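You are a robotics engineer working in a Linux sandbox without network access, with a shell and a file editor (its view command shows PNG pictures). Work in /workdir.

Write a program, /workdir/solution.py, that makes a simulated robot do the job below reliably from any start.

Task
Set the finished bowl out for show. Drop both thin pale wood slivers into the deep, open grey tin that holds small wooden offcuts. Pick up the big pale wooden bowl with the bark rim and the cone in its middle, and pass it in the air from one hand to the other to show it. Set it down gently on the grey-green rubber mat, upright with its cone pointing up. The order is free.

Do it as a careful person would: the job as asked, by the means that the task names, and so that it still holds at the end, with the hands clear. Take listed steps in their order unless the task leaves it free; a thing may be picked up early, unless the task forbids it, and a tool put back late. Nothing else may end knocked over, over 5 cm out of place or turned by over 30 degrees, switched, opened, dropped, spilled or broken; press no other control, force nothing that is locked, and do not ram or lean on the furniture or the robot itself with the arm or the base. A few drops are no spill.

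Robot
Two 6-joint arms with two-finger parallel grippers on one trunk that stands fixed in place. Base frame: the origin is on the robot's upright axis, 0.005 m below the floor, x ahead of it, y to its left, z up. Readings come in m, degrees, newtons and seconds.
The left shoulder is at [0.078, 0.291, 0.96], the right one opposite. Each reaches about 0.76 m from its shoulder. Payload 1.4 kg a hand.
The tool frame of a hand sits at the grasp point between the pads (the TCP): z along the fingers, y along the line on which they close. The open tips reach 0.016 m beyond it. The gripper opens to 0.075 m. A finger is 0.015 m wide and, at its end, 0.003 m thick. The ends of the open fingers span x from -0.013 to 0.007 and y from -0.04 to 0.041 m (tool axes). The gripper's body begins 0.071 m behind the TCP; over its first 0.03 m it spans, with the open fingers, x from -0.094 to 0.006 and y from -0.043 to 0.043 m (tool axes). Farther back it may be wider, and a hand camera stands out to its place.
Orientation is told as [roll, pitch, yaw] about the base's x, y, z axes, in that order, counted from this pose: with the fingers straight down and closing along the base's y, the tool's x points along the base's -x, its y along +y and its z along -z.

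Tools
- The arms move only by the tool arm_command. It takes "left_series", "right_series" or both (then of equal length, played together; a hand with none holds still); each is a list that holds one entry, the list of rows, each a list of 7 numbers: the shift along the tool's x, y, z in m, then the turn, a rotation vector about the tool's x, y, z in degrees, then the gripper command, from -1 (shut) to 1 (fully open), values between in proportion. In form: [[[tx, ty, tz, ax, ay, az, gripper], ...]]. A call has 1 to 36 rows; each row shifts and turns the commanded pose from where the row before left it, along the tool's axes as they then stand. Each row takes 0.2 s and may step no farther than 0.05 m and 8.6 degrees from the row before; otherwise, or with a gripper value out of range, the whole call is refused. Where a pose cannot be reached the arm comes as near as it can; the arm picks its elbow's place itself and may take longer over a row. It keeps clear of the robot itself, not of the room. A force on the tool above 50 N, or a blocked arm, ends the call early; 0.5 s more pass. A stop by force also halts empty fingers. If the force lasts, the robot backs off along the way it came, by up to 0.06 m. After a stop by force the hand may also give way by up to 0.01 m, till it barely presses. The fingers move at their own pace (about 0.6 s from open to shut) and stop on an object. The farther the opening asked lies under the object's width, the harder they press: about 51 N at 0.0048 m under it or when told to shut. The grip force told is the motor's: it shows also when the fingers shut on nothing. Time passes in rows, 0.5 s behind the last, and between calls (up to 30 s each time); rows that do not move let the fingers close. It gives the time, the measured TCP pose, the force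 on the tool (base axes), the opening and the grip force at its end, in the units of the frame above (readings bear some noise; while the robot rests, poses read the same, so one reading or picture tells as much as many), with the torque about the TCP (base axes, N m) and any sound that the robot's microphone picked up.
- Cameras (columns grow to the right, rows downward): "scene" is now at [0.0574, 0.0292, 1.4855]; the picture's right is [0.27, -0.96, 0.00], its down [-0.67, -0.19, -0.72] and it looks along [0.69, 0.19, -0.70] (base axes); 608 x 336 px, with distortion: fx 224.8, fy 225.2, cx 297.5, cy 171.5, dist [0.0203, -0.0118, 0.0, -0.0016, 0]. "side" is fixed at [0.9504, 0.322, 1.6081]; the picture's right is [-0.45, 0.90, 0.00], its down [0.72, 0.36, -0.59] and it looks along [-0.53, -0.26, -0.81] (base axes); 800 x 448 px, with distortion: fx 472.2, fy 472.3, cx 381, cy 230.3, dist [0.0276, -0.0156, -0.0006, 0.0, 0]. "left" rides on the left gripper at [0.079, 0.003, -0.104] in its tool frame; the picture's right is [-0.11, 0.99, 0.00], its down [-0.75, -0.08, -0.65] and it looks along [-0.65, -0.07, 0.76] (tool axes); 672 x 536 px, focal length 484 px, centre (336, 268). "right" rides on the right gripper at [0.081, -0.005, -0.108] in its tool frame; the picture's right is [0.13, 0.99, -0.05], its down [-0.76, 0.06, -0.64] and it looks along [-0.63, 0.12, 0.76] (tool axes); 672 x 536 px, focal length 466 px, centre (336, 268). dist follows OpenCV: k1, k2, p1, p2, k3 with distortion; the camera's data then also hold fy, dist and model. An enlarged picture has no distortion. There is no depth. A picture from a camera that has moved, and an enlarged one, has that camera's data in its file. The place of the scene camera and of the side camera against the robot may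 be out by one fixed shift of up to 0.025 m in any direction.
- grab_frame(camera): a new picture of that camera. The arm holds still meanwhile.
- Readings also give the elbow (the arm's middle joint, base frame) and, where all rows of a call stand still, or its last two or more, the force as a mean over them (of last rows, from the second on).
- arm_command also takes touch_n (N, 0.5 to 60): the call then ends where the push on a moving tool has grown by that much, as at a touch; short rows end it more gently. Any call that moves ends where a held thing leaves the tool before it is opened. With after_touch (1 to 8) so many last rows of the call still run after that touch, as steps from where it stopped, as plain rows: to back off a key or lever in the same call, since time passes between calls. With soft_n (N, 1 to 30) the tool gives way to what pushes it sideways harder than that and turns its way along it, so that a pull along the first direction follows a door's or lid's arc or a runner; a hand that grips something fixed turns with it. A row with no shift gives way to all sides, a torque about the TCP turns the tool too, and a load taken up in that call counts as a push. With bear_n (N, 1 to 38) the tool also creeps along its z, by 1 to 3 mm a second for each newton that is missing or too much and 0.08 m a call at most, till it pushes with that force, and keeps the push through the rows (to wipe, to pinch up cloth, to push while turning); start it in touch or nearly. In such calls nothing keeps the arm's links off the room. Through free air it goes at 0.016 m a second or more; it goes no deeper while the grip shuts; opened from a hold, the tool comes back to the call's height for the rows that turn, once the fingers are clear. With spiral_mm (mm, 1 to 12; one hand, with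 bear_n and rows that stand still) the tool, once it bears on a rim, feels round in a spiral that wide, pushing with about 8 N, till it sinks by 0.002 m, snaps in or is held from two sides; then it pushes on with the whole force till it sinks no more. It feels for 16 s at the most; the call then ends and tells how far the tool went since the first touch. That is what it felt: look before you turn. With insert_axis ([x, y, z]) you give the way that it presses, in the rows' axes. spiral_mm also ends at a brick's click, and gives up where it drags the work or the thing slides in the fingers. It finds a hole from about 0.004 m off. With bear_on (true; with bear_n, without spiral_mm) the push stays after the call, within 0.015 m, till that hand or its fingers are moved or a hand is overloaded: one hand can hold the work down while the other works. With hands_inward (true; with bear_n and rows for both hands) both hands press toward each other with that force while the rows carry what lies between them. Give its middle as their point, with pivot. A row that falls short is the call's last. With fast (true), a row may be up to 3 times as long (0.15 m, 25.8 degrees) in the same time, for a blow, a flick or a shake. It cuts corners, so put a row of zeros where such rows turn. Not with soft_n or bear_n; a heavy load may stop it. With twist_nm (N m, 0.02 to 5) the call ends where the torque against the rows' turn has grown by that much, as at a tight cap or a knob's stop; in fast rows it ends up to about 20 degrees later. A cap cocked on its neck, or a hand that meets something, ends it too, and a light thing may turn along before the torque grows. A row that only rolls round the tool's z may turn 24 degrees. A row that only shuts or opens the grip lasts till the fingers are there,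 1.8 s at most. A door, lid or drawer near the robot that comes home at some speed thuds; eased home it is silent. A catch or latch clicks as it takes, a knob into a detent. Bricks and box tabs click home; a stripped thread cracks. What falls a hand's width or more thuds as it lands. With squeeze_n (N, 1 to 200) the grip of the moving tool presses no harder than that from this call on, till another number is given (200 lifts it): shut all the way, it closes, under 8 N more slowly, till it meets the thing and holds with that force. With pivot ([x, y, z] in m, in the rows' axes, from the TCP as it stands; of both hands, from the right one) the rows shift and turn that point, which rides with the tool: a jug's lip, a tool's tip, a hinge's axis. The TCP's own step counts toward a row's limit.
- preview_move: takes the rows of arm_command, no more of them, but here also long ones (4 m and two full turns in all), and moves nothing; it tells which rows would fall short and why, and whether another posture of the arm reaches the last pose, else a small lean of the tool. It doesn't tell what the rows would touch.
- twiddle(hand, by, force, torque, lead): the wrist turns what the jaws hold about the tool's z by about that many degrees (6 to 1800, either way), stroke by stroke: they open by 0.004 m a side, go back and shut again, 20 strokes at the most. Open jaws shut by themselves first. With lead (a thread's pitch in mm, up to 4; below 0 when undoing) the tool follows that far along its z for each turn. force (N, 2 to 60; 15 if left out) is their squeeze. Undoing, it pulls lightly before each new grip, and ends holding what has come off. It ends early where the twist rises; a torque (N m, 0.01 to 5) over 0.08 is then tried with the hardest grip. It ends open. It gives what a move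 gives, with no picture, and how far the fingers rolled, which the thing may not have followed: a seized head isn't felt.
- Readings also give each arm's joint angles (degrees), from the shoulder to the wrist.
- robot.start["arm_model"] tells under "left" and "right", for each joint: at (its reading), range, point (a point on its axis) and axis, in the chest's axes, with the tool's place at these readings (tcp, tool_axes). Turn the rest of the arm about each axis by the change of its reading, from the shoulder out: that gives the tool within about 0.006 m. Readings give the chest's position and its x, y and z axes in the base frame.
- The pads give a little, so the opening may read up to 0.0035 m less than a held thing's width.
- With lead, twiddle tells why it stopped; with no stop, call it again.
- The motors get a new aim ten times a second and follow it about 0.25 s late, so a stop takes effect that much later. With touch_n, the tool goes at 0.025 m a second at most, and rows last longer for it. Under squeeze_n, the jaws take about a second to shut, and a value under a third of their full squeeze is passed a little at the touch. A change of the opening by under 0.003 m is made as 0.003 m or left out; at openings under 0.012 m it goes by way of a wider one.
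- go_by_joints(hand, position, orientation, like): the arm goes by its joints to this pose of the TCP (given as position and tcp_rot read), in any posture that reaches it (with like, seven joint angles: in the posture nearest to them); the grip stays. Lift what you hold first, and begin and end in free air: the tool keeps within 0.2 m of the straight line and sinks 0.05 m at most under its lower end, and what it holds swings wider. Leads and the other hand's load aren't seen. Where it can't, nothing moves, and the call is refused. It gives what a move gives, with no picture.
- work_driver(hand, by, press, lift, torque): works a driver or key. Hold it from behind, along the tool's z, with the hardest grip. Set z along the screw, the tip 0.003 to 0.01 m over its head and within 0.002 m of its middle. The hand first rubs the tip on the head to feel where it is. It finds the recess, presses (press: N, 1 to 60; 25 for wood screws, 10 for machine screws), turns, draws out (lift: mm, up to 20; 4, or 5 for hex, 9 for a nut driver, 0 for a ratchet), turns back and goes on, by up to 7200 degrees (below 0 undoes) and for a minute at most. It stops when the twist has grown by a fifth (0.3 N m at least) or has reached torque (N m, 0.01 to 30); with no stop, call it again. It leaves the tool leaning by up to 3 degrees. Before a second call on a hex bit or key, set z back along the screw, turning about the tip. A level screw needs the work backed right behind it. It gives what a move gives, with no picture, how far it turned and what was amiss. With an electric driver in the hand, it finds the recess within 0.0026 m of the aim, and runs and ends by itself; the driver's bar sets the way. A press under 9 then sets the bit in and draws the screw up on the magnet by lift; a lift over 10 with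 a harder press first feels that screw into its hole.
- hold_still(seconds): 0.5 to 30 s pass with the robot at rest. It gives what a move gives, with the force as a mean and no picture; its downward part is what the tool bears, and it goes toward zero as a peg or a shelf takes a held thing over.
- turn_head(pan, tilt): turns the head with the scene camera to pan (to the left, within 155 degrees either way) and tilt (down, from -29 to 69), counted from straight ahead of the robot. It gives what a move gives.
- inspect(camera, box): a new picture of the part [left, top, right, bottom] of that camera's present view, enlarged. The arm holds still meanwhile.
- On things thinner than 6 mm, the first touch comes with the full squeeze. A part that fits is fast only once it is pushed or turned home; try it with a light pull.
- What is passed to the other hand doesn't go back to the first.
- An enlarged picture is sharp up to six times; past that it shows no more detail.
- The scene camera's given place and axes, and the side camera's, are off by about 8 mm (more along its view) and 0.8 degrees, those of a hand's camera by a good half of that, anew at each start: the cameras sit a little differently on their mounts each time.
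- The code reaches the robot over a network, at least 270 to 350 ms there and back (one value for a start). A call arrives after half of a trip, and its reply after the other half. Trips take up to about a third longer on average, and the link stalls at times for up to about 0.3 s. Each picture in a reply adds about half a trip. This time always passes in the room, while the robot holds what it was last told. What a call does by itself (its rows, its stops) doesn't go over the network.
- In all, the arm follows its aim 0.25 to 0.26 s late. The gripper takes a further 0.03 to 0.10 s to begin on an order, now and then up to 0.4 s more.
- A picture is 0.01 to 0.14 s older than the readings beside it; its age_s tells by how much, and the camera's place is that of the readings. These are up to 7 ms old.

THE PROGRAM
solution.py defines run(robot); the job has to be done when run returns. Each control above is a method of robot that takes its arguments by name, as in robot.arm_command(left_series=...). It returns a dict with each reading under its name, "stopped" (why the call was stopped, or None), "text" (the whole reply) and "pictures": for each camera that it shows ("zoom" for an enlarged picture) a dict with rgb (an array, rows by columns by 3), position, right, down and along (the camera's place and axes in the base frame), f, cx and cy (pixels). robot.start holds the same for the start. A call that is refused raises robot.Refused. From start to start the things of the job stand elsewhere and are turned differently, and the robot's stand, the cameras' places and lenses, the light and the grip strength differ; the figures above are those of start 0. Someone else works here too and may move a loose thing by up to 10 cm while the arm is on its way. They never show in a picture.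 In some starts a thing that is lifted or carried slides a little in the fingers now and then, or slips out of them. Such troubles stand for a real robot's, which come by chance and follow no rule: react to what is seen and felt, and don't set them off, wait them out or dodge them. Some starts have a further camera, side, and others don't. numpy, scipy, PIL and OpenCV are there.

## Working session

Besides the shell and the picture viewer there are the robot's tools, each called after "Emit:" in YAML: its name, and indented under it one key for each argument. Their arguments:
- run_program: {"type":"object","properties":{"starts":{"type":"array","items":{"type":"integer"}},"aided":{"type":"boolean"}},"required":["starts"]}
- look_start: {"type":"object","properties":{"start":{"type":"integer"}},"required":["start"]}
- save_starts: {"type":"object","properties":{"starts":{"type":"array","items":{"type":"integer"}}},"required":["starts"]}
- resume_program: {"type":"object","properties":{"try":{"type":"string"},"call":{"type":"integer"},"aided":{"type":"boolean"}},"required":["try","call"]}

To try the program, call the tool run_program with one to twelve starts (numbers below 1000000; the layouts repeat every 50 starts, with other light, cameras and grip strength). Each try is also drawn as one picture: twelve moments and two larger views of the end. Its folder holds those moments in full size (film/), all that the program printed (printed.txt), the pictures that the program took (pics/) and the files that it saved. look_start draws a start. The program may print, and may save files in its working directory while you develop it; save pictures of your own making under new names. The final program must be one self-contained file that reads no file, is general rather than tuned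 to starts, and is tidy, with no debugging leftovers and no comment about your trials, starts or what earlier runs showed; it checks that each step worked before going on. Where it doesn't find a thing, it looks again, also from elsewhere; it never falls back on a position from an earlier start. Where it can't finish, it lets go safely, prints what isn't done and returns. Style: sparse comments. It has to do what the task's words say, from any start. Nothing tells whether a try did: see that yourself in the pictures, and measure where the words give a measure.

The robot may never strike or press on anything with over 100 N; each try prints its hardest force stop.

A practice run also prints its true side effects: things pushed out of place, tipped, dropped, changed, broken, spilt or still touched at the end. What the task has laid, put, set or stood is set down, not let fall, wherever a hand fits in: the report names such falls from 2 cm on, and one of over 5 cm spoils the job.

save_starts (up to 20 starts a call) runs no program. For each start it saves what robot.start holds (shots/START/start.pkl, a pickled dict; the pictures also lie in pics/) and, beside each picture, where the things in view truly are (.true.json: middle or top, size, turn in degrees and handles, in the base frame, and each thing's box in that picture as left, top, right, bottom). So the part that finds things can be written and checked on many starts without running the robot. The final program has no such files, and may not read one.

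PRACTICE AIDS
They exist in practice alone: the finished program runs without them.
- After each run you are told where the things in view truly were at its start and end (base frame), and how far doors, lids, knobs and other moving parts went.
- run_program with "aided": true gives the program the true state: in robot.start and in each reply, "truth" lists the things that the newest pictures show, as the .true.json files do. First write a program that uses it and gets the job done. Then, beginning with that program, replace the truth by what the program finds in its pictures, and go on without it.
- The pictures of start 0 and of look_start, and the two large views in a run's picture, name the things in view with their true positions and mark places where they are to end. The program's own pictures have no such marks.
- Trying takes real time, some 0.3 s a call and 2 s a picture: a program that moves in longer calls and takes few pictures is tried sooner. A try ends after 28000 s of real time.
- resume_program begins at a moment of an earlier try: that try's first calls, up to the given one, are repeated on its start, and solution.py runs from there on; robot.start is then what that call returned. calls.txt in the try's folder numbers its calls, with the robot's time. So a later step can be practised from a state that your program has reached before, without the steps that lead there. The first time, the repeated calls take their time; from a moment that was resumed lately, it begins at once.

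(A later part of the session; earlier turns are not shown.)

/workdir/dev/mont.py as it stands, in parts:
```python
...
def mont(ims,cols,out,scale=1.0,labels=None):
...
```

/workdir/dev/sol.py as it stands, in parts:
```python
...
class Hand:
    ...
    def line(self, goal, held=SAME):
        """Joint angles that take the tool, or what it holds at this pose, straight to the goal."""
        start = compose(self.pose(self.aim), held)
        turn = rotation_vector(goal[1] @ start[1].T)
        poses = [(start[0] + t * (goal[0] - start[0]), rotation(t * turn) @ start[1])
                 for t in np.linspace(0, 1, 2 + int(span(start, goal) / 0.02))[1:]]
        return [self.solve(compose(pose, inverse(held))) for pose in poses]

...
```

Emit:
run_program:
  starts: [40,41,42,43,44,45,46,47,48,49]

```text
start 40: the program ran to its end; ended at 297 s after 161 calls; force stops 0; side effects: none; picture: runs/027_start40/film.png
truly, at the start (base frame, m): wood sliver middle [0.462, -0.183, 0.842], turned 1.0 degrees; scrap tin middle [0.585, -0.468, 0.866], turned -149.0 degrees; wood sliver middle [0.46, -0.276, 0.842], turned 1.0 degrees; volcano bowl middle [0.466, 0.194, 0.898], turned 97.0 degrees; rubber mat top [0.492, -0.225, 0.84], turned -1.0 degrees; rubber mat middle [0.492, -0.225, 0.838], turned 1.0 degrees; parted off stub middle [0.565, -0.48, 0.851], turned -149.0 degrees; parted off stub middle [0.605, -0.479, 0.852], turned -149.0 degrees; polish can middle [0.552, 0.469, 0.885], turned -27.0 degrees; polish cap middle [0.552, 0.469, 0.942], turned -27.0 degrees; oil applicator middle [0.662, -0.209, 0.856], turned 13.0 degrees; felt wax applicator middle [0.68, -0.312, 0.856], turned -10.0 degrees; mount board show card middle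 [0.702, -0.46, 0.836], turned -89.0 degrees; top drawer middle [0.58, 0.443, 0.701], slid to 0.0 (shut 0.0, open 0.372); glue bottle middle [0.716, -0.081, 0.923], turned 49.0 degrees; rubber stamp middle [0.787, -0.483, 0.875], turned -96.0 degrees
truly, at the end (base frame, m): wood sliver middle [0.577, -0.462, 0.845], turned 6.0 degrees; scrap tin middle [0.585, -0.468, 0.866], turned -149.0 degrees; wood sliver middle [0.599, -0.465, 0.844], turned 10.0 degrees; volcano bowl middle [0.495, -0.23, 0.903], turned 36.0 degrees; rubber mat top [0.494, -0.229, 0.84], turned -1.0 degrees; polish cap middle [0.552, 0.469, 0.942], turned -27.0 degrees; polish can middle [0.552, 0.469, 0.885], turned -27.0 degrees
truly, parts that move: top drawer slides from 0 (shut) to 372 (open) mm: 0 at the start, 0 to 0 on the way, 0 at the end; bench cupboard door turns from 0 (shut) to 100 (open) degrees: 0 at the start, 0 to 0 on the way, 0 at the end
Setback: the fingers did not get the sliver.
Done.

start 41: the program ran to its end; ended at 252 s after 137 calls; force stops 0; side effects: none; picture: runs/027_start41/film.png
truly, at the start (base frame, m): wood sliver middle [0.501, -0.034, 0.781], turned 2.0 degrees; scrap tin middle [0.566, -0.385, 0.802], turned 58.0 degrees; wood sliver middle [0.5, -0.122, 0.781], turned 2.0 degrees; volcano bowl middle [0.532, 0.265, 0.834], turned 92.0 degrees; rubber mat top [0.53, -0.073, 0.78], turned 0.0 degrees; rubber mat middle [0.53, -0.073, 0.777], turned 2.0 degrees; parted off stub middle [0.577, -0.369, 0.79], turned 58.0 degrees; parted off stub middle [0.576, -0.403, 0.793], turned 58.0 degrees
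truly, at the end (base frame, m): wood sliver middle [0.568, -0.38, 0.786], turned -33.0 degrees; scrap tin middle [0.566, -0.385, 0.802], turned 58.0 degrees; wood sliver middle [0.584, -0.384, 0.78], turned 5.0 degrees; volcano bowl middle [0.523, -0.077, 0.839], turned 2.0 degrees; rubber mat top [0.53, -0.073, 0.78], turned 0.0 degrees
truly, parts that move: bench cupboard door turns from 0 (shut) to 100 (open) degrees: 0 at the start, 0 to 0 on the way, 0 at the end; top drawer slides from 0 (shut) to 350 (open) mm: 0 at the start, 0 to 0 on the way, 0 at the end; second drawer slides from 0 (shut) to 350 (open) mm: 0 at the start, 0 to 0 on the way, 0 at the end
Done.

start 42: the program ran to its end; ended at 255 s after 139 calls; force stops 0; side effects: none; picture: runs/027_start42/film.png
truly, at the start (base frame, m): wood sliver middle [0.46, -0.243, 0.777], turned -8.0 degrees; scrap tin middle [0.466, -0.484, 0.797], turned 125.0 degrees; wood sliver middle [0.445, -0.328, 0.777], turned -8.0 degrees; volcano bowl middle [0.521, 0.046, 0.828], turned -105.0 degrees; rubber mat top [0.481, -0.286, 0.775], turned -10.0 degrees; lid middle [0.55, 0.31, 0.863], turned 65.0 degrees; green dye bottle middle [0.55, 0.31, 0.818], turned 65.0 degrees; rubber mat middle [0.481, -0.286, 0.772], turned -8.0 degrees; parted off stub middle [0.458, -0.502, 0.786], turned 125.0 degrees
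truly, at the end (base frame, m): wood sliver middle [0.469, -0.495, 0.778], turned -24.0 degrees; scrap tin middle [0.466, -0.484, 0.797], turned 125.0 degrees; wood sliver middle [0.464, -0.486, 0.778], turned -23.0 degrees; volcano bowl middle [0.478, -0.287, 0.833], turned 135.0 degrees; rubber mat top [0.482, -0.286, 0.775], turned -10.0 degrees; parted off stub middle [0.457, -0.504, 0.786], turned 125.0 degrees; parted off stub middle [0.486, -0.482, 0.788], turned 125.0 degrees
truly, parts that move: bench cupboard door turns from 0 (shut) to 100 (open) degrees: 0 at the start, 0 to 0 on the way, 0 at the end; top drawer slides from 0 (shut) to 343 (open) mm: 0 at the start, 0 to 0 on the way, 0 at the end
Done.

start 43: the program ran to its end; ended at 257 s after 139 calls; force stops 0; side effects: none; picture: runs/027_start43/film.png
truly, at the start (base frame, m): wood sliver middle [0.462, 0.088, 0.776], turned -4.0 degrees; scrap tin middle [0.443, -0.124, 0.798], turned -124.0 degrees; wood sliver middle [0.453, 0.001, 0.776], turned -4.0 degrees; volcano bowl middle [0.51, 0.398, 0.828], turned 88.0 degrees; rubber mat top [0.487, 0.046, 0.774], turned -6.0 degrees; parted off stub middle [0.434, -0.106, 0.786], turned -124.0 degrees; parted off stub middle [0.431, -0.142, 0.783], turned -124.0 degrees; parted off stub middle [0.464, -0.126, 0.785], turned -124.0 degrees; rubber mat middle [0.487, 0.046, 0.772], turned -4.0 degrees; oil applicator middle [0.618, -0.215, 0.788], turned 56.0 degrees
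truly, at the end (base frame, m): wood sliver middle [0.439, -0.118, 0.782], turned 12.0 degrees; scrap tin middle [0.443, -0.124, 0.798], turned -124.0 degrees; wood sliver middle [0.441, -0.119, 0.775], turned 30.0 degrees; volcano bowl middle [0.496, 0.061, 0.832], turned -2.0 degrees; rubber mat top [0.487, 0.047, 0.774], turned -6.0 degrees
truly, parts that move: bench cupboard door turns from 0 (shut) to 100 (open) degrees: 0 at the start, 0 to 0 on the way, 0 at the end; top drawer slides from 0 (shut) to 347 (open) mm: 0 at the start, 0 to 0 on the way, 0 at the end; second drawer slides from 0 (shut) to 347 (open) mm: 0 at the start, 0 to 0 on the way, 0 at the end
Done.

start 44: the program ran to its end; ended at 260 s after 135 calls; force stops 0; side effects: none; picture: runs/027_start44/film.png
truly, at the start (base frame, m): wood sliver middle [0.446, -0.126, 0.759], turned 4.0 degrees; scrap tin middle [0.396, -0.331, 0.78], turned -112.0 degrees; wood sliver middle [0.45, -0.211, 0.759], turned 4.0 degrees; volcano bowl middle [0.439, 0.179, 0.81], turned -69.0 degrees; rubber mat top [0.476, -0.162, 0.757], turned 2.0 degrees; parted off stub middle [0.384, -0.316, 0.77], turned -112.0 degrees; parted off stub middle [0.389, -0.35, 0.767], turned -112.0 degrees; parted off stub middle [0.416, -0.328, 0.769], turned -112.0 degrees; rubber mat middle [0.476, -0.162, 0.755], turned 4.0 degrees; lid middle [0.705, 0.051, 0.977], turned 174.0 degrees; felt wax applicator middle [0.66, -0.242, 0.773], turned -10.0 degrees
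truly, at the end (base frame, m): wood sliver middle [0.392, -0.334, 0.765], turned -20.0 degrees; scrap tin middle [0.396, -0.331, 0.78], turned -112.0 degrees; wood sliver middle [0.407, -0.343, 0.761], turned -27.0 degrees; volcano bowl middle [0.471, -0.156, 0.815], turned -157.0 degrees; rubber mat top [0.478, -0.159, 0.757], turned 2.0 degrees; lid middle [0.4, 0.461, 0.897], turned 62.0 degrees; oil bottle middle [0.4, 0.461, 0.827], turned 62.0 degrees; parted off stub middle [0.389, -0.351, 0.767], turned -113.0 degrees; parted off stub middle [0.384, -0.315, 0.77], turned -112.0 degrees; parted off stub middle [0.416, -0.328, 0.769], turned -112.0 degrees
truly, parts that move: top drawer slides from 0 (shut) to 339 (open) mm: 0 at the start, 0 to 0 on the way, 0 at the end; second drawer slides from 0 (shut) to 339 (open) mm: 0 at the start, 0 to 0 on the way, 0 at the end; bench cupboard door turns from 0 (shut) to 100 (open) degrees: 0 at the start, 0 to 0 on the way, 0 at the end
Done.

start 45: the program ran to its end; ended at 310 s after 160 calls; force stops 0; side effects: none; picture: runs/027_start45/film.png
truly, at the start (base frame, m): wood sliver middle [0.455, 0.151, 0.746], turned 0.0 degrees; scrap tin middle [0.497, -0.194, 0.765], turned -78.0 degrees; wood sliver middle [0.453, 0.067, 0.746], turned 0.0 degrees; volcano bowl middle [0.435, 0.393, 0.796], turned 96.0 degrees; rubber mat top [0.482, 0.113, 0.744], turned -2.0 degrees; rubber mat middle [0.482, 0.113, 0.742], turned 0.0 degrees; parted off stub middle [0.478, -0.188, 0.756], turned -78.0 degrees; parted off stub middle [0.51, -0.181, 0.755], turned -78.0 degrees; parted off stub middle [0.501, -0.212, 0.753], turned -78.0 degrees; lid middle [0.385, 0.689, 0.957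], turned -7.0 degrees; lid middle [0.46, -0.405, 0.894], turned -121.0 degrees; deionised water bottle middle [0.385, 0.689, 0.852], turned -7.0 degrees; glue bottle middle [0.723, 0.3, 0.821], turned 14.0 degrees; penetrating oil can middle [0.46, -0.405, 0.821], turned -121.0 degrees; top drawer middle [0.53, 0.449, 0.618], slid to 0.0 (shut 0.0, open 0.336)
truly, at the end (base frame, m): wood sliver middle [0.503, -0.199, 0.748], turned 5.0 degrees; scrap tin middle [0.497, -0.194, 0.765], turned -78.0 degrees; wood sliver middle [0.51, -0.195, 0.745], turned -25.0 degrees; volcano bowl middle [0.491, 0.132, 0.801], turned 5.0 degrees; rubber mat top [0.494, 0.139, 0.744], turned -3.0 degrees; lid middle [0.385, 0.689, 0.957], turned -7.0 degrees; lid middle [0.46, -0.405, 0.894], turned -121.0 degrees; deionised water bottle middle [0.385, 0.689, 0.852], turned -7.0 degrees; penetrating oil can middle [0.46, -0.405, 0.821], turned -121.0 degrees
truly, parts that move: top drawer slides from 0 (shut) to 336 (open) mm: 0 at the start, 0 to 0 on the way, 0 at the end; bench cupboard door turns from 0 (shut) to 100 (open) degrees: 0 at the start, 0 to 0 on the way, 0 at the end; second drawer slides from 0 (shut) to 336 (open) mm: 0 at the start, 0 to 0 on the way, 0 at the end
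Setback: a move was cut short: stopped in row 1 (right hand): the held thing left the tool; the commanded pose is now the measured one.
Done.

start 46: the program ran to its end; ended at 254 s after 136 calls; force stops 0; side effects: none; picture: runs/027_start46/film.png
truly, at the start (base frame, m): wood sliver middle [0.429, 0.121, 0.838], turned 1.0 degrees; scrap tin middle [0.525, -0.255, 0.862], turned 137.0 degrees; wood sliver middle [0.427, 0.027, 0.838], turned 1.0 degrees; volcano bowl middle [0.515, 0.373, 0.893], turned -176.0 degrees; rubber mat top [0.459, 0.078, 0.836], turned -1.0 degrees; parted off stub middle [0.52, -0.277, 0.847], turned 137.0 degrees; parted off stub middle [0.508, -0.239, 0.846], turned 137.0 degrees; parted off stub middle [0.546, -0.248, 0.849], turned 137.0 degrees; rubber mat middle [0.459, 0.078, 0.833], turned 1.0 degrees; felt wax applicator middle [0.659, -0.248, 0.853], turned 16.0 degrees; oil applicator middle [0.652, -0.154, 0.853], turned 32.0 degrees; mount board show card middle [0.728, -0.384, 0.831], turned -83.0 degrees; top drawer middle [0.513, 0.506, 0.697], slid to 0.0 (shut 0.0, open 0.372); rubber stamp middle [0.839, -0.354, 0.871], turned -85.0 degrees
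truly, at the end (base frame, m): wood sliver middle [0.517, -0.26, 0.843], turned -12.0 degrees; scrap tin middle [0.525, -0.255, 0.862], turned 137.0 degrees; wood sliver middle [0.537, -0.26, 0.84], turned -26.0 degrees; volcano bowl middle [0.458, 0.083, 0.899], turned 170.0 degrees; rubber mat top [0.462, 0.087, 0.836], turned -2.0 degrees
truly, parts that move: top drawer slides from 0 (shut) to 372 (open) mm: 0 at the start, 0 to 0 on the way, 0 at the end; bench cupboard door turns from 0 (shut) to 100 (open) degrees: 0 at the start, 0 to 0 on the way, 0 at the end; second drawer slides from 0 (shut) to 372 (open) mm: 0 at the start, 0 to 0 on the way, 0 at the end
Done.

start 47: the program ran to its end; ended at 244 s after 131 calls; force stops 0; side effects: none; picture: runs/027_start47/film.png
truly, at the start (base frame, m): wood sliver middle [0.426, -0.099, 0.746], turned 3.0 degrees; scrap tin middle [0.415, -0.334, 0.767], turned 117.0 degrees; wood sliver middle [0.427, -0.182, 0.746], turned 3.0 degrees; volcano bowl middle [0.455, 0.195, 0.796], turned -97.0 degrees; rubber mat top [0.454, -0.136, 0.744], turned 1.0 degrees; parted off stub middle [0.406, -0.317, 0.753], turned 117.0 degrees; parted off stub middle [0.405, -0.351, 0.756], turned 117.0 degrees; parted off stub middle [0.435, -0.335, 0.756], turned 117.0 degrees; rubber mat middle [0.454, -0.136, 0.742], turned 3.0 degrees; felt wax applicator middle [0.597, -0.303, 0.759], turned 4.0 degrees; oil applicator middle [0.639, -0.158, 0.759], turned 9.0 degrees; mount board show card middle [0.641, -0.39, 0.74], turned -89.0 degrees
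truly, at the end (base frame, m): wood sliver middle [0.417, -0.343, 0.751], turned -29.0 degrees; scrap tin middle [0.415, -0.334, 0.767], turned 117.0 degrees; wood sliver middle [0.423, -0.344, 0.745], turned -66.0 degrees; volcano bowl middle [0.465, -0.133, 0.8], turned 173.0 degrees; rubber mat top [0.454, -0.136, 0.744], turned 1.0 degrees; parted off stub middle [0.405, -0.351, 0.756], turned 117.0 degrees; parted off stub middle [0.406, -0.317, 0.753], turned 117.0 degrees; parted off stub middle [0.435, -0.335, 0.756], turned 117.0 degrees
truly, parts that move: bench cupboard door turns from 0 (shut) to 100 (open) degrees: 0 at the start, 0 to 0 on the way, 0 at the end; top drawer slides from 0 (shut) to 332 (open) mm: 0 at the start, 0 to 0 on the way, 0 at the end; second drawer slides from 0 (shut) to 332 (open) mm: 0 at the start, 0 to 0 on the way, 0 at the end
Done.

start 48: the program ran to its end; ended at 258 s after 136 calls; force stops 0; side effects: none; picture: runs/027_start48/film.png
truly, at the start (base frame, m): wood sliver middle [0.573, -0.072, 0.839], turned -10.0 degrees; scrap tin middle [0.517, -0.3, 0.862], turned -24.0 degrees; wood sliver middle [0.552, -0.164, 0.839], turned -10.0 degrees; volcano bowl middle [0.608, 0.233, 0.896], turned -86.0 degrees; rubber mat top [0.594, -0.12, 0.837], turned -12.0 degrees; parted off stub middle [0.499, -0.313, 0.852], turned -24.0 degrees; parted off stub middle [0.514, -0.278, 0.848], turned -24.0 degrees; parted off stub middle [0.537, -0.309, 0.847], turned -24.0 degrees; rubber mat middle [0.594, -0.12, 0.835], turned -10.0 degrees; glue bottle middle [0.639, 0.543, 0.928], turned -93.0 degrees; oil applicator middle [0.76, -0.192, 0.855], turned 64.0 degrees; top drawer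 middle [0.726, 0.455, 0.696], slid to 0.0 (shut 0.0, open 0.378); felt wax applicator middle [0.818, -0.339, 0.855], turned -18.0 degrees; mount board show card middle [0.789, -0.473, 0.833], turned -93.0 degrees
truly, at the end (base frame, m): wood sliver middle [0.507, -0.29, 0.841], turned 10.0 degrees; scrap tin middle [0.517, -0.3, 0.862], turned -24.0 degrees; wood sliver middle [0.531, -0.292, 0.841], turned 10.0 degrees; volcano bowl middle [0.593, -0.123, 0.901], turned -132.0 degrees; rubber mat top [0.596, -0.118, 0.837], turned -13.0 degrees; parted off stub middle [0.499, -0.314, 0.852], turned -24.0 degrees
truly, parts that move: top drawer slides from 0 (shut) to 378 (open) mm: 0 at the start, 0 to 0 on the way, 0 at the end; bench cupboard door turns from 0 (shut) to 100 (open) degrees: 0 at the start, 0 to 0 on the way, 0 at the end; second drawer slides from 0 (shut) to 378 (open) mm: 0 at the start, 0 to 0 on the way, 0 at the end
Done.

start 49: the program ran to its end; ended at 243 s after 134 calls; force stops 0; side effects: none; picture: runs/027_start49/film.png
truly, at the start (base frame, m): wood sliver middle [0.415, -0.078, 0.75], turned -2.0 degrees; scrap tin middle [0.477, -0.315, 0.771], turned 174.0 degrees; wood sliver middle [0.409, -0.163, 0.75], turned -2.0 degrees; volcano bowl middle [0.422, 0.261, 0.801], turned 94.0 degrees; rubber mat top [0.44, -0.118, 0.748], turned -4.0 degrees; rubber mat middle [0.44, -0.118, 0.746], turned -2.0 degrees; parted off stub middle [0.456, -0.312, 0.757], turned 174.0 degrees; parted off stub middle [0.488, -0.298, 0.759], turned 174.0 degrees; parted off stub middle [0.485, -0.333, 0.76], turned 174.0 degrees
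truly, at the end (base frame, m): wood sliver middle [0.486, -0.314, 0.752], turned 24.0 degrees; scrap tin middle [0.477, -0.315, 0.771], turned 174.0 degrees; wood sliver middle [0.496, -0.321, 0.755], turned -23.0 degrees; volcano bowl middle [0.438, -0.117, 0.805], turned 18.0 degrees; rubber mat top [0.441, -0.118, 0.748], turned -4.0 degrees; lid middle [0.35, 0.552, 0.835], turned -125.0 degrees; green dye bottle middle [0.35, 0.552, 0.791], turned -125.0 degrees
truly, parts that move: bench cupboard door turns from 0 (shut) to 100 (open) degrees: 0 at the start, 0 to 0 on the way, 0 at the end; top drawer slides from 0 (shut) to 339 (open) mm: 0 at the start, 0 to 0 on the way, 0 at the end; second drawer slides from 0 (shut) to 339 (open) mm: 0 at the start, 0 to 0 on the way, 0 at the end
Done.
```

View /workdir/runs/027_start45/film.png

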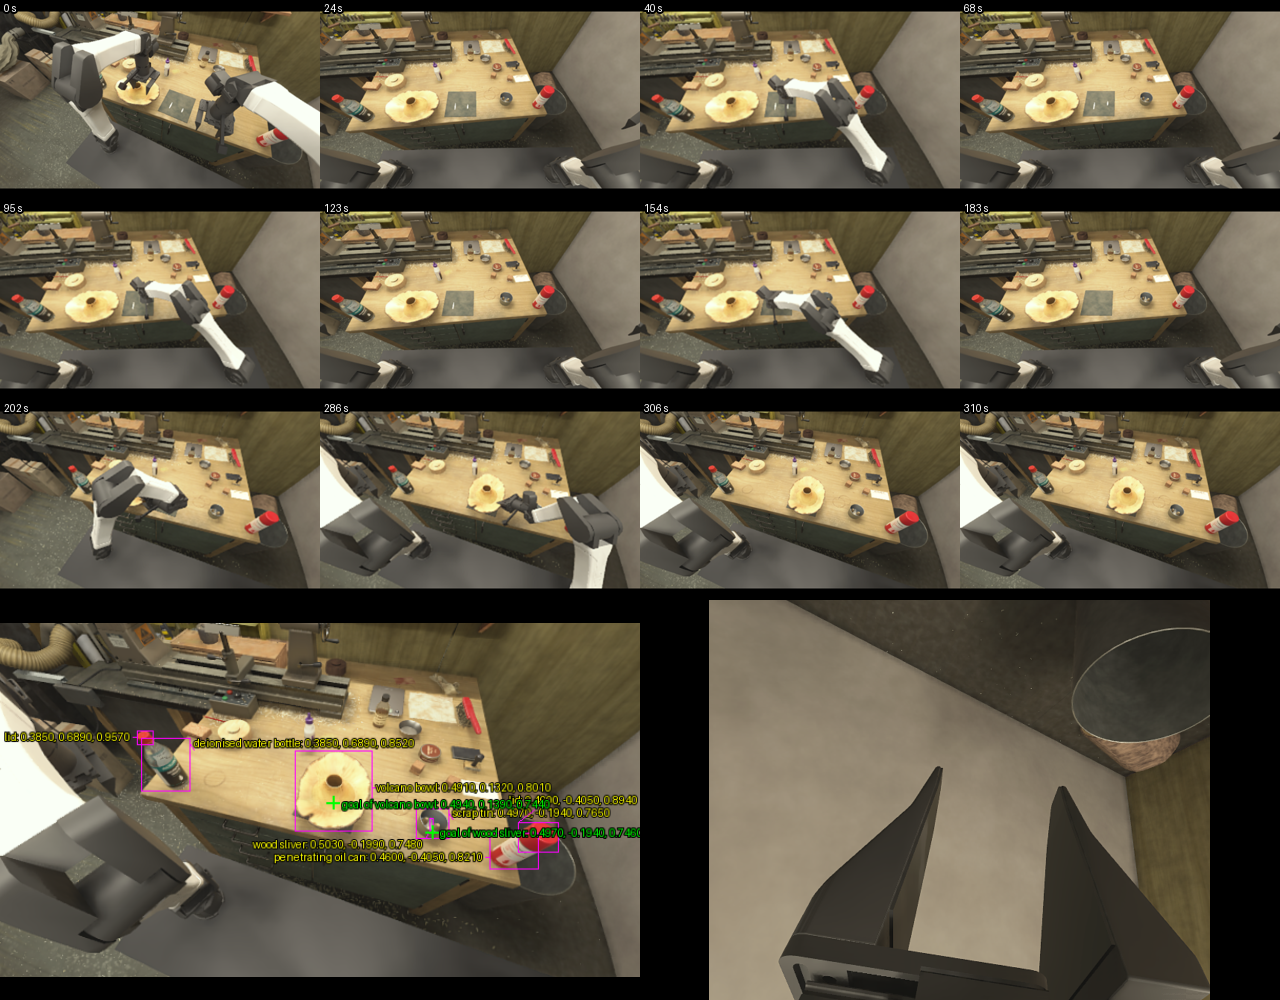

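```bash
cd /workdir/runs/027_start45 && ls pics | grep png | tr '\n' ' '; echo; sed -n 15,100p calls.txt | awk '{printf "%s %s %s | ", $1,$2,$4}'; echo; cd ../027_start40;  ls pics | grep png | tr '\n' ' '; cat /workdir/dev/mont.py
```

```text
000_left.png 000_right.png 000_scene.png 000_side.png 004_scene.png 005_zoom.png 008_left.png 009_right.png 012_scene.png 013_zoom.png 014_zoom.png 015_scene.png 016_zoom.png 017_scene.png 018_zoom.png 019_scene.png 020_zoom.png 024_right.png 028_right.png 032_right.png 042_scene.png 043_zoom.png 044_zoom.png 045_scene.png 046_zoom.png 047_scene.png 048_zoom.png 049_scene.png 050_zoom.png 054_right.png 057_right.png 060_right.png 069_right.png 072_right.png 079_scene.png 080_zoom.png 081_zoom.png 082_scene.png 083_zoom.png 084_scene.png 085_zoom.png 086_scene.png 087_zoom.png 091_right.png 093_right.png 097_right.png 104_right.png 108_right.png 114_scene.png 115_zoom.png 116_zoom.png 117_scene.png 118_zoom.png 119_scene.png 120_zoom.png 121_scene.png 122_zoom.png 124_scene.png 125_zoom.png 126_zoom.png 127_scene.png 128_zoom.png 129_scene.png 130_zoom.png 134_zoom.png 135_left.png 138_zoom.png 139_left.png 145_zoom.png 147_zoom.png 150_zoom.png 154_zoom.png 155_right.png 158_zoom.png 159_right.png 170_zoom.png 171_zoom.png 173_zoom.png 174_zoom.png 177_zoom.png 183_scene.png 184_zoom.png 185_zoom.png 186_scene.png 187_zoom.png 188_scene.png 189_zoom.png 
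15 25.5 inspect | 16 26.2 grab_frame | 17 26.8 inspect | 18 32.4 arm_command | 19 36.3 arm_command | 20 36.6 grab_frame | 21 39.7 arm_command | 22 41.6 arm_command | 23 42.0 grab_frame | 24 44.6 arm_command | 25 46.5 arm_command | 26 46.9 grab_frame | 27 49.7 arm_command | 28 53.0 arm_command | 29 54.4 arm_command | 30 55.4 go_by_joints | 31 58.3 arm_command | 32 65.6 arm_command | 33 66.0 grab_frame | 34 66.6 inspect | 35 67.2 inspect | 36 67.9 grab_frame | 37 68.5 inspect | 38 69.2 grab_frame | 39 69.8 inspect | 40 70.5 grab_frame | 41 71.1 inspect | 42 76.6 arm_command | 43 80.5 arm_command | 44 81.0 grab_frame | 45 84.0 arm_command | 46 84.4 grab_frame | 47 86.9 arm_command | 48 88.8 arm_command | 49 89.2 grab_frame | 50 92.0 arm_command | 51 95.5 arm_command | 52 97.1 arm_command | 53 100.0 arm_command | 54 104.2 arm_command | 55 104.6 grab_frame | 56 107.1 arm_command | 57 109.0 arm_command | 58 109.4 grab_frame | 59 112.0 arm_command | 60 114.4 arm_command | 61 117.1 arm_command | 62 123.0 arm_command | 63 123.3 grab_frame | 64 123.9 inspect | 65 124.5 inspect | 66 125.1 grab_frame | 67 125.8 inspect | 68 126.4 grab_frame | 69 127.0 inspect | 70 127.7 grab_frame | 71 128.3 inspect | 72 133.8 arm_command | 73 137.9 arm_command | 74 138.3 grab_frame | 75 141.3 arm_command | 76 141.8 grab_frame | 77 144.3 arm_command | 78 146.2 arm_command | 79 146.6 grab_frame | 80 149.4 arm_command | 81 152.7 arm_command | 82 154.3 arm_command | 83 157.2 arm_command | 84 162.1 arm_command | 85 162.5 grab_frame | 86 165.1 arm_command | 87 166.9 arm_command | 88 167.3 grab_frame | 89 169.8 arm_command | 90 172.4 arm_command | 91 175.1 arm_command | 92 181.0 arm_command | 93 181.4 grab_frame | 94 182.0 inspect | 95 182.6 inspect | 96 183.3 grab_frame | 97 183.9 inspect | 98 184.5 grab_frame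 | 99 185.2 inspect | 100 185.8 grab_frame | 
000_left.png 000_right.png 000_scene.png 000_side.png 004_scene.png 005_zoom.png 008_left.png 009_right.png 012_scene.png 013_zoom.png 014_zoom.png 015_scene.png 016_zoom.png 017_scene.png 018_zoom.png 019_scene.png 020_zoom.png 024_right.png 027_right.png 030_right.png 039_right.png 044_right.png 051_scene.png 052_zoom.png 053_zoom.png 054_scene.png 055_zoom.png 056_scene.png 057_zoom.png 058_scene.png 059_zoom.png 063_right.png 066_right.png 069_right.png 079_scene.png 080_zoom.png 081_zoom.png 082_scene.png 083_zoom.png 084_scene.png 085_zoom.png 086_scene.png 087_zoom.png 091_right.png 093_right.png 097_right.png 105_right.png 108_right.png 114_scene.png 115_zoom.png 116_zoom.png 117_scene.png 118_zoom.png 119_scene.png 120_zoom.png 121_scene.png 122_zoom.png 124_scene.png 125_zoom.png 126_zoom.png 127_scene.png 128_zoom.png 129_scene.png 130_zoom.png 134_zoom.png 135_left.png 137_zoom.png 138_left.png 143_zoom.png 145_zoom.png 148_zoom.png 151_zoom.png 152_right.png 156_zoom.png 157_right.png 168_zoom.png 169_zoom.png 171_zoom.png 172_zoom.png 174_zoom.png 180_scene.png 181_zoom.png 182_zoom.png 183_scene.png 184_zoom.png 185_zoom.png 186_zoom.png 187_zoom.png 188_scene.png 189_zoom.png import sys,cv2,numpy as np
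def mont(ims,cols,out,scale=1.0,labels=None):
    ims=[cv2.imread(i) if isinstance(i,str) else i for i in ims]
    h=max(i.shape[0] for i in ims); w=max(i.shape[1] for i in ims)
    rows=(len(ims)+cols-1)//cols
    M=np.zeros((rows*h,cols*w,3),np.uint8)
    for k,i in enumerate(ims):
        if i.ndim==2: i=cv2.cvtColor(i,cv2.COLOR_GRAY2BGR)
        i=i.copy()
        if labels: cv2.putText(i,str(labels[k]),(5,20),0,0.6,(0,255,255),2)
        M[k//cols*h:k//cols*h+i.shape[0],k%cols*w:k%cols*w+i.shape[1]]=i
    if scale!=1: M=cv2.resize(M,None,fx=scale,fy=scale,interpolation=cv2.INTER_AREA)
    cv2.imwrite(out,M)
if __name__=='__main__':
    f=sys.argv[4:]
    mont(f,int(sys.argv[2]),sys.argv[1],float(sys.argv[3]),['/'.join(x.split('/')[-3:]).replace('pics/','') for x in f])
```

```bash
cd /workdir/runs/027_start45/pics && python /workdir/dev/mont.py /tmp/a.png 4 0.55 020_zoom.png 024_right.png 028_right.png 032_right.png 050_zoom.png 054_right.png 057_right.png 060_right.png 087_zoom.png 091_right.png 093_right.png 097_right.png 122_zoom.png
python - <<'E'
import cv2,numpy as np
ims=[cv2.imread(f'/workdir/runs/027_start45/pics/{n}_scene.png') for n in ('019','049','086','121')]
out=[]
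for im in ims:
    c=cv2.resize(im[140:215,225:305],None,fx=5,fy=5,interpolation=cv2.INTER_CUBIC)
    for x in range(0,400,50): cv2.line(c,(x,0),(x,375),(0,0,255),1)
    for y in range(0,400,50): cv2.line(c,(0,y),(400,y),(0,0,255),1)
    out.append(c)
cv2.imwrite('/tmp/b.png',np.hstack(out))
E
```

```text
(no output)
```

View /tmp/a.png

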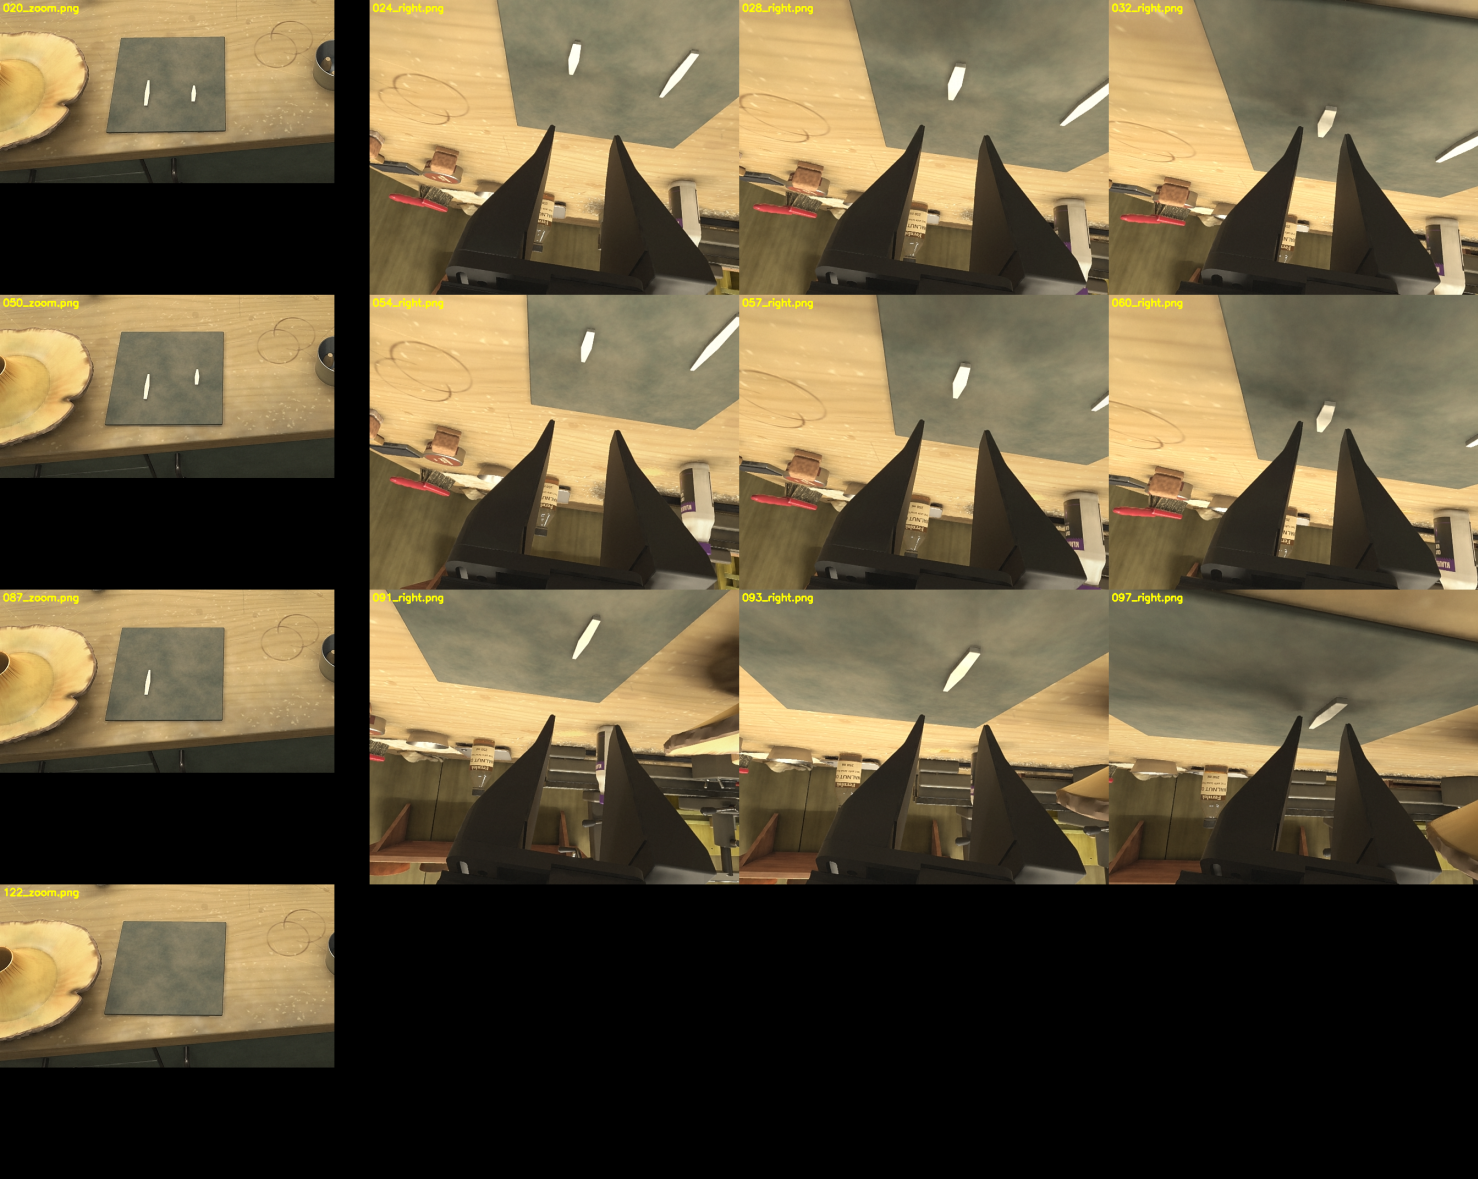

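View /tmp/b.png

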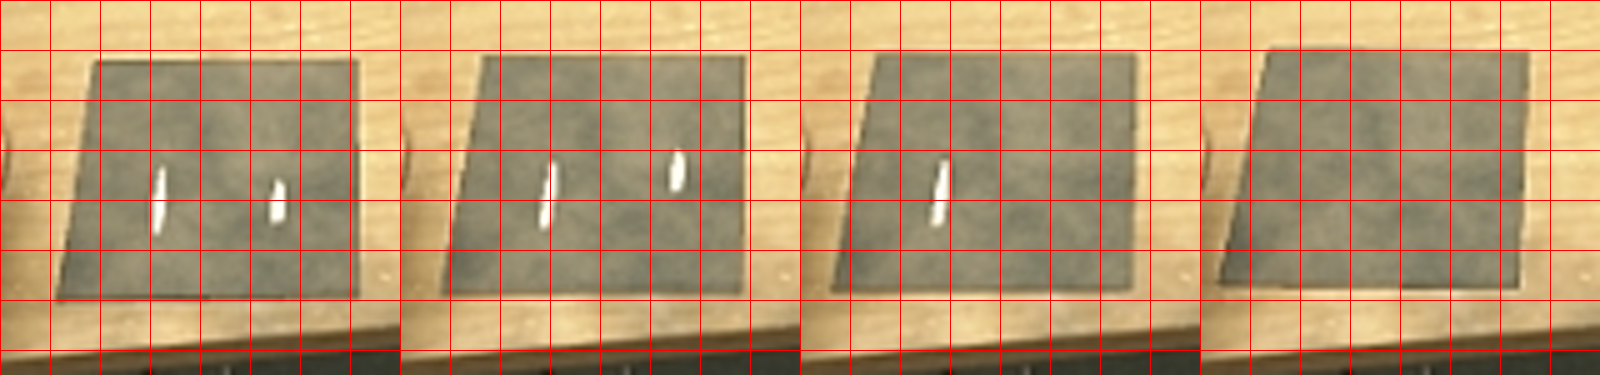

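```bash
cd /workdir/runs/027_start40/pics && python /workdir/dev/mont.py /tmp/a.png 5 0.45 059_zoom.png 063_right.png 066_right.png 069_right.png 087_zoom.png
cd /workdir/dev && python - <<'E'
import glob,os,cv2,json
from mont import mont
ims=[];lab=[]
for s in range(40,50):
    f=sorted(glob.glob(f'/workdir/runs/027_start{s}/pics/*.png'))
    k=max(i for i,x in enumerate(f) if x.endswith('_right.png'))
    for x in (f[k],f[k+1]):
        im=cv2.imread(x); sc=min(300/im.shape[1],240/im.shape[0])
        ims.append(cv2.resize(im,None,fx=sc,fy=sc,interpolation=cv2.INTER_AREA)); lab.append(f'{s} {os.path.basename(x)}')
mont(ims,4,'/tmp/b.png',1,lab)
E
```

```text
(no output)
```

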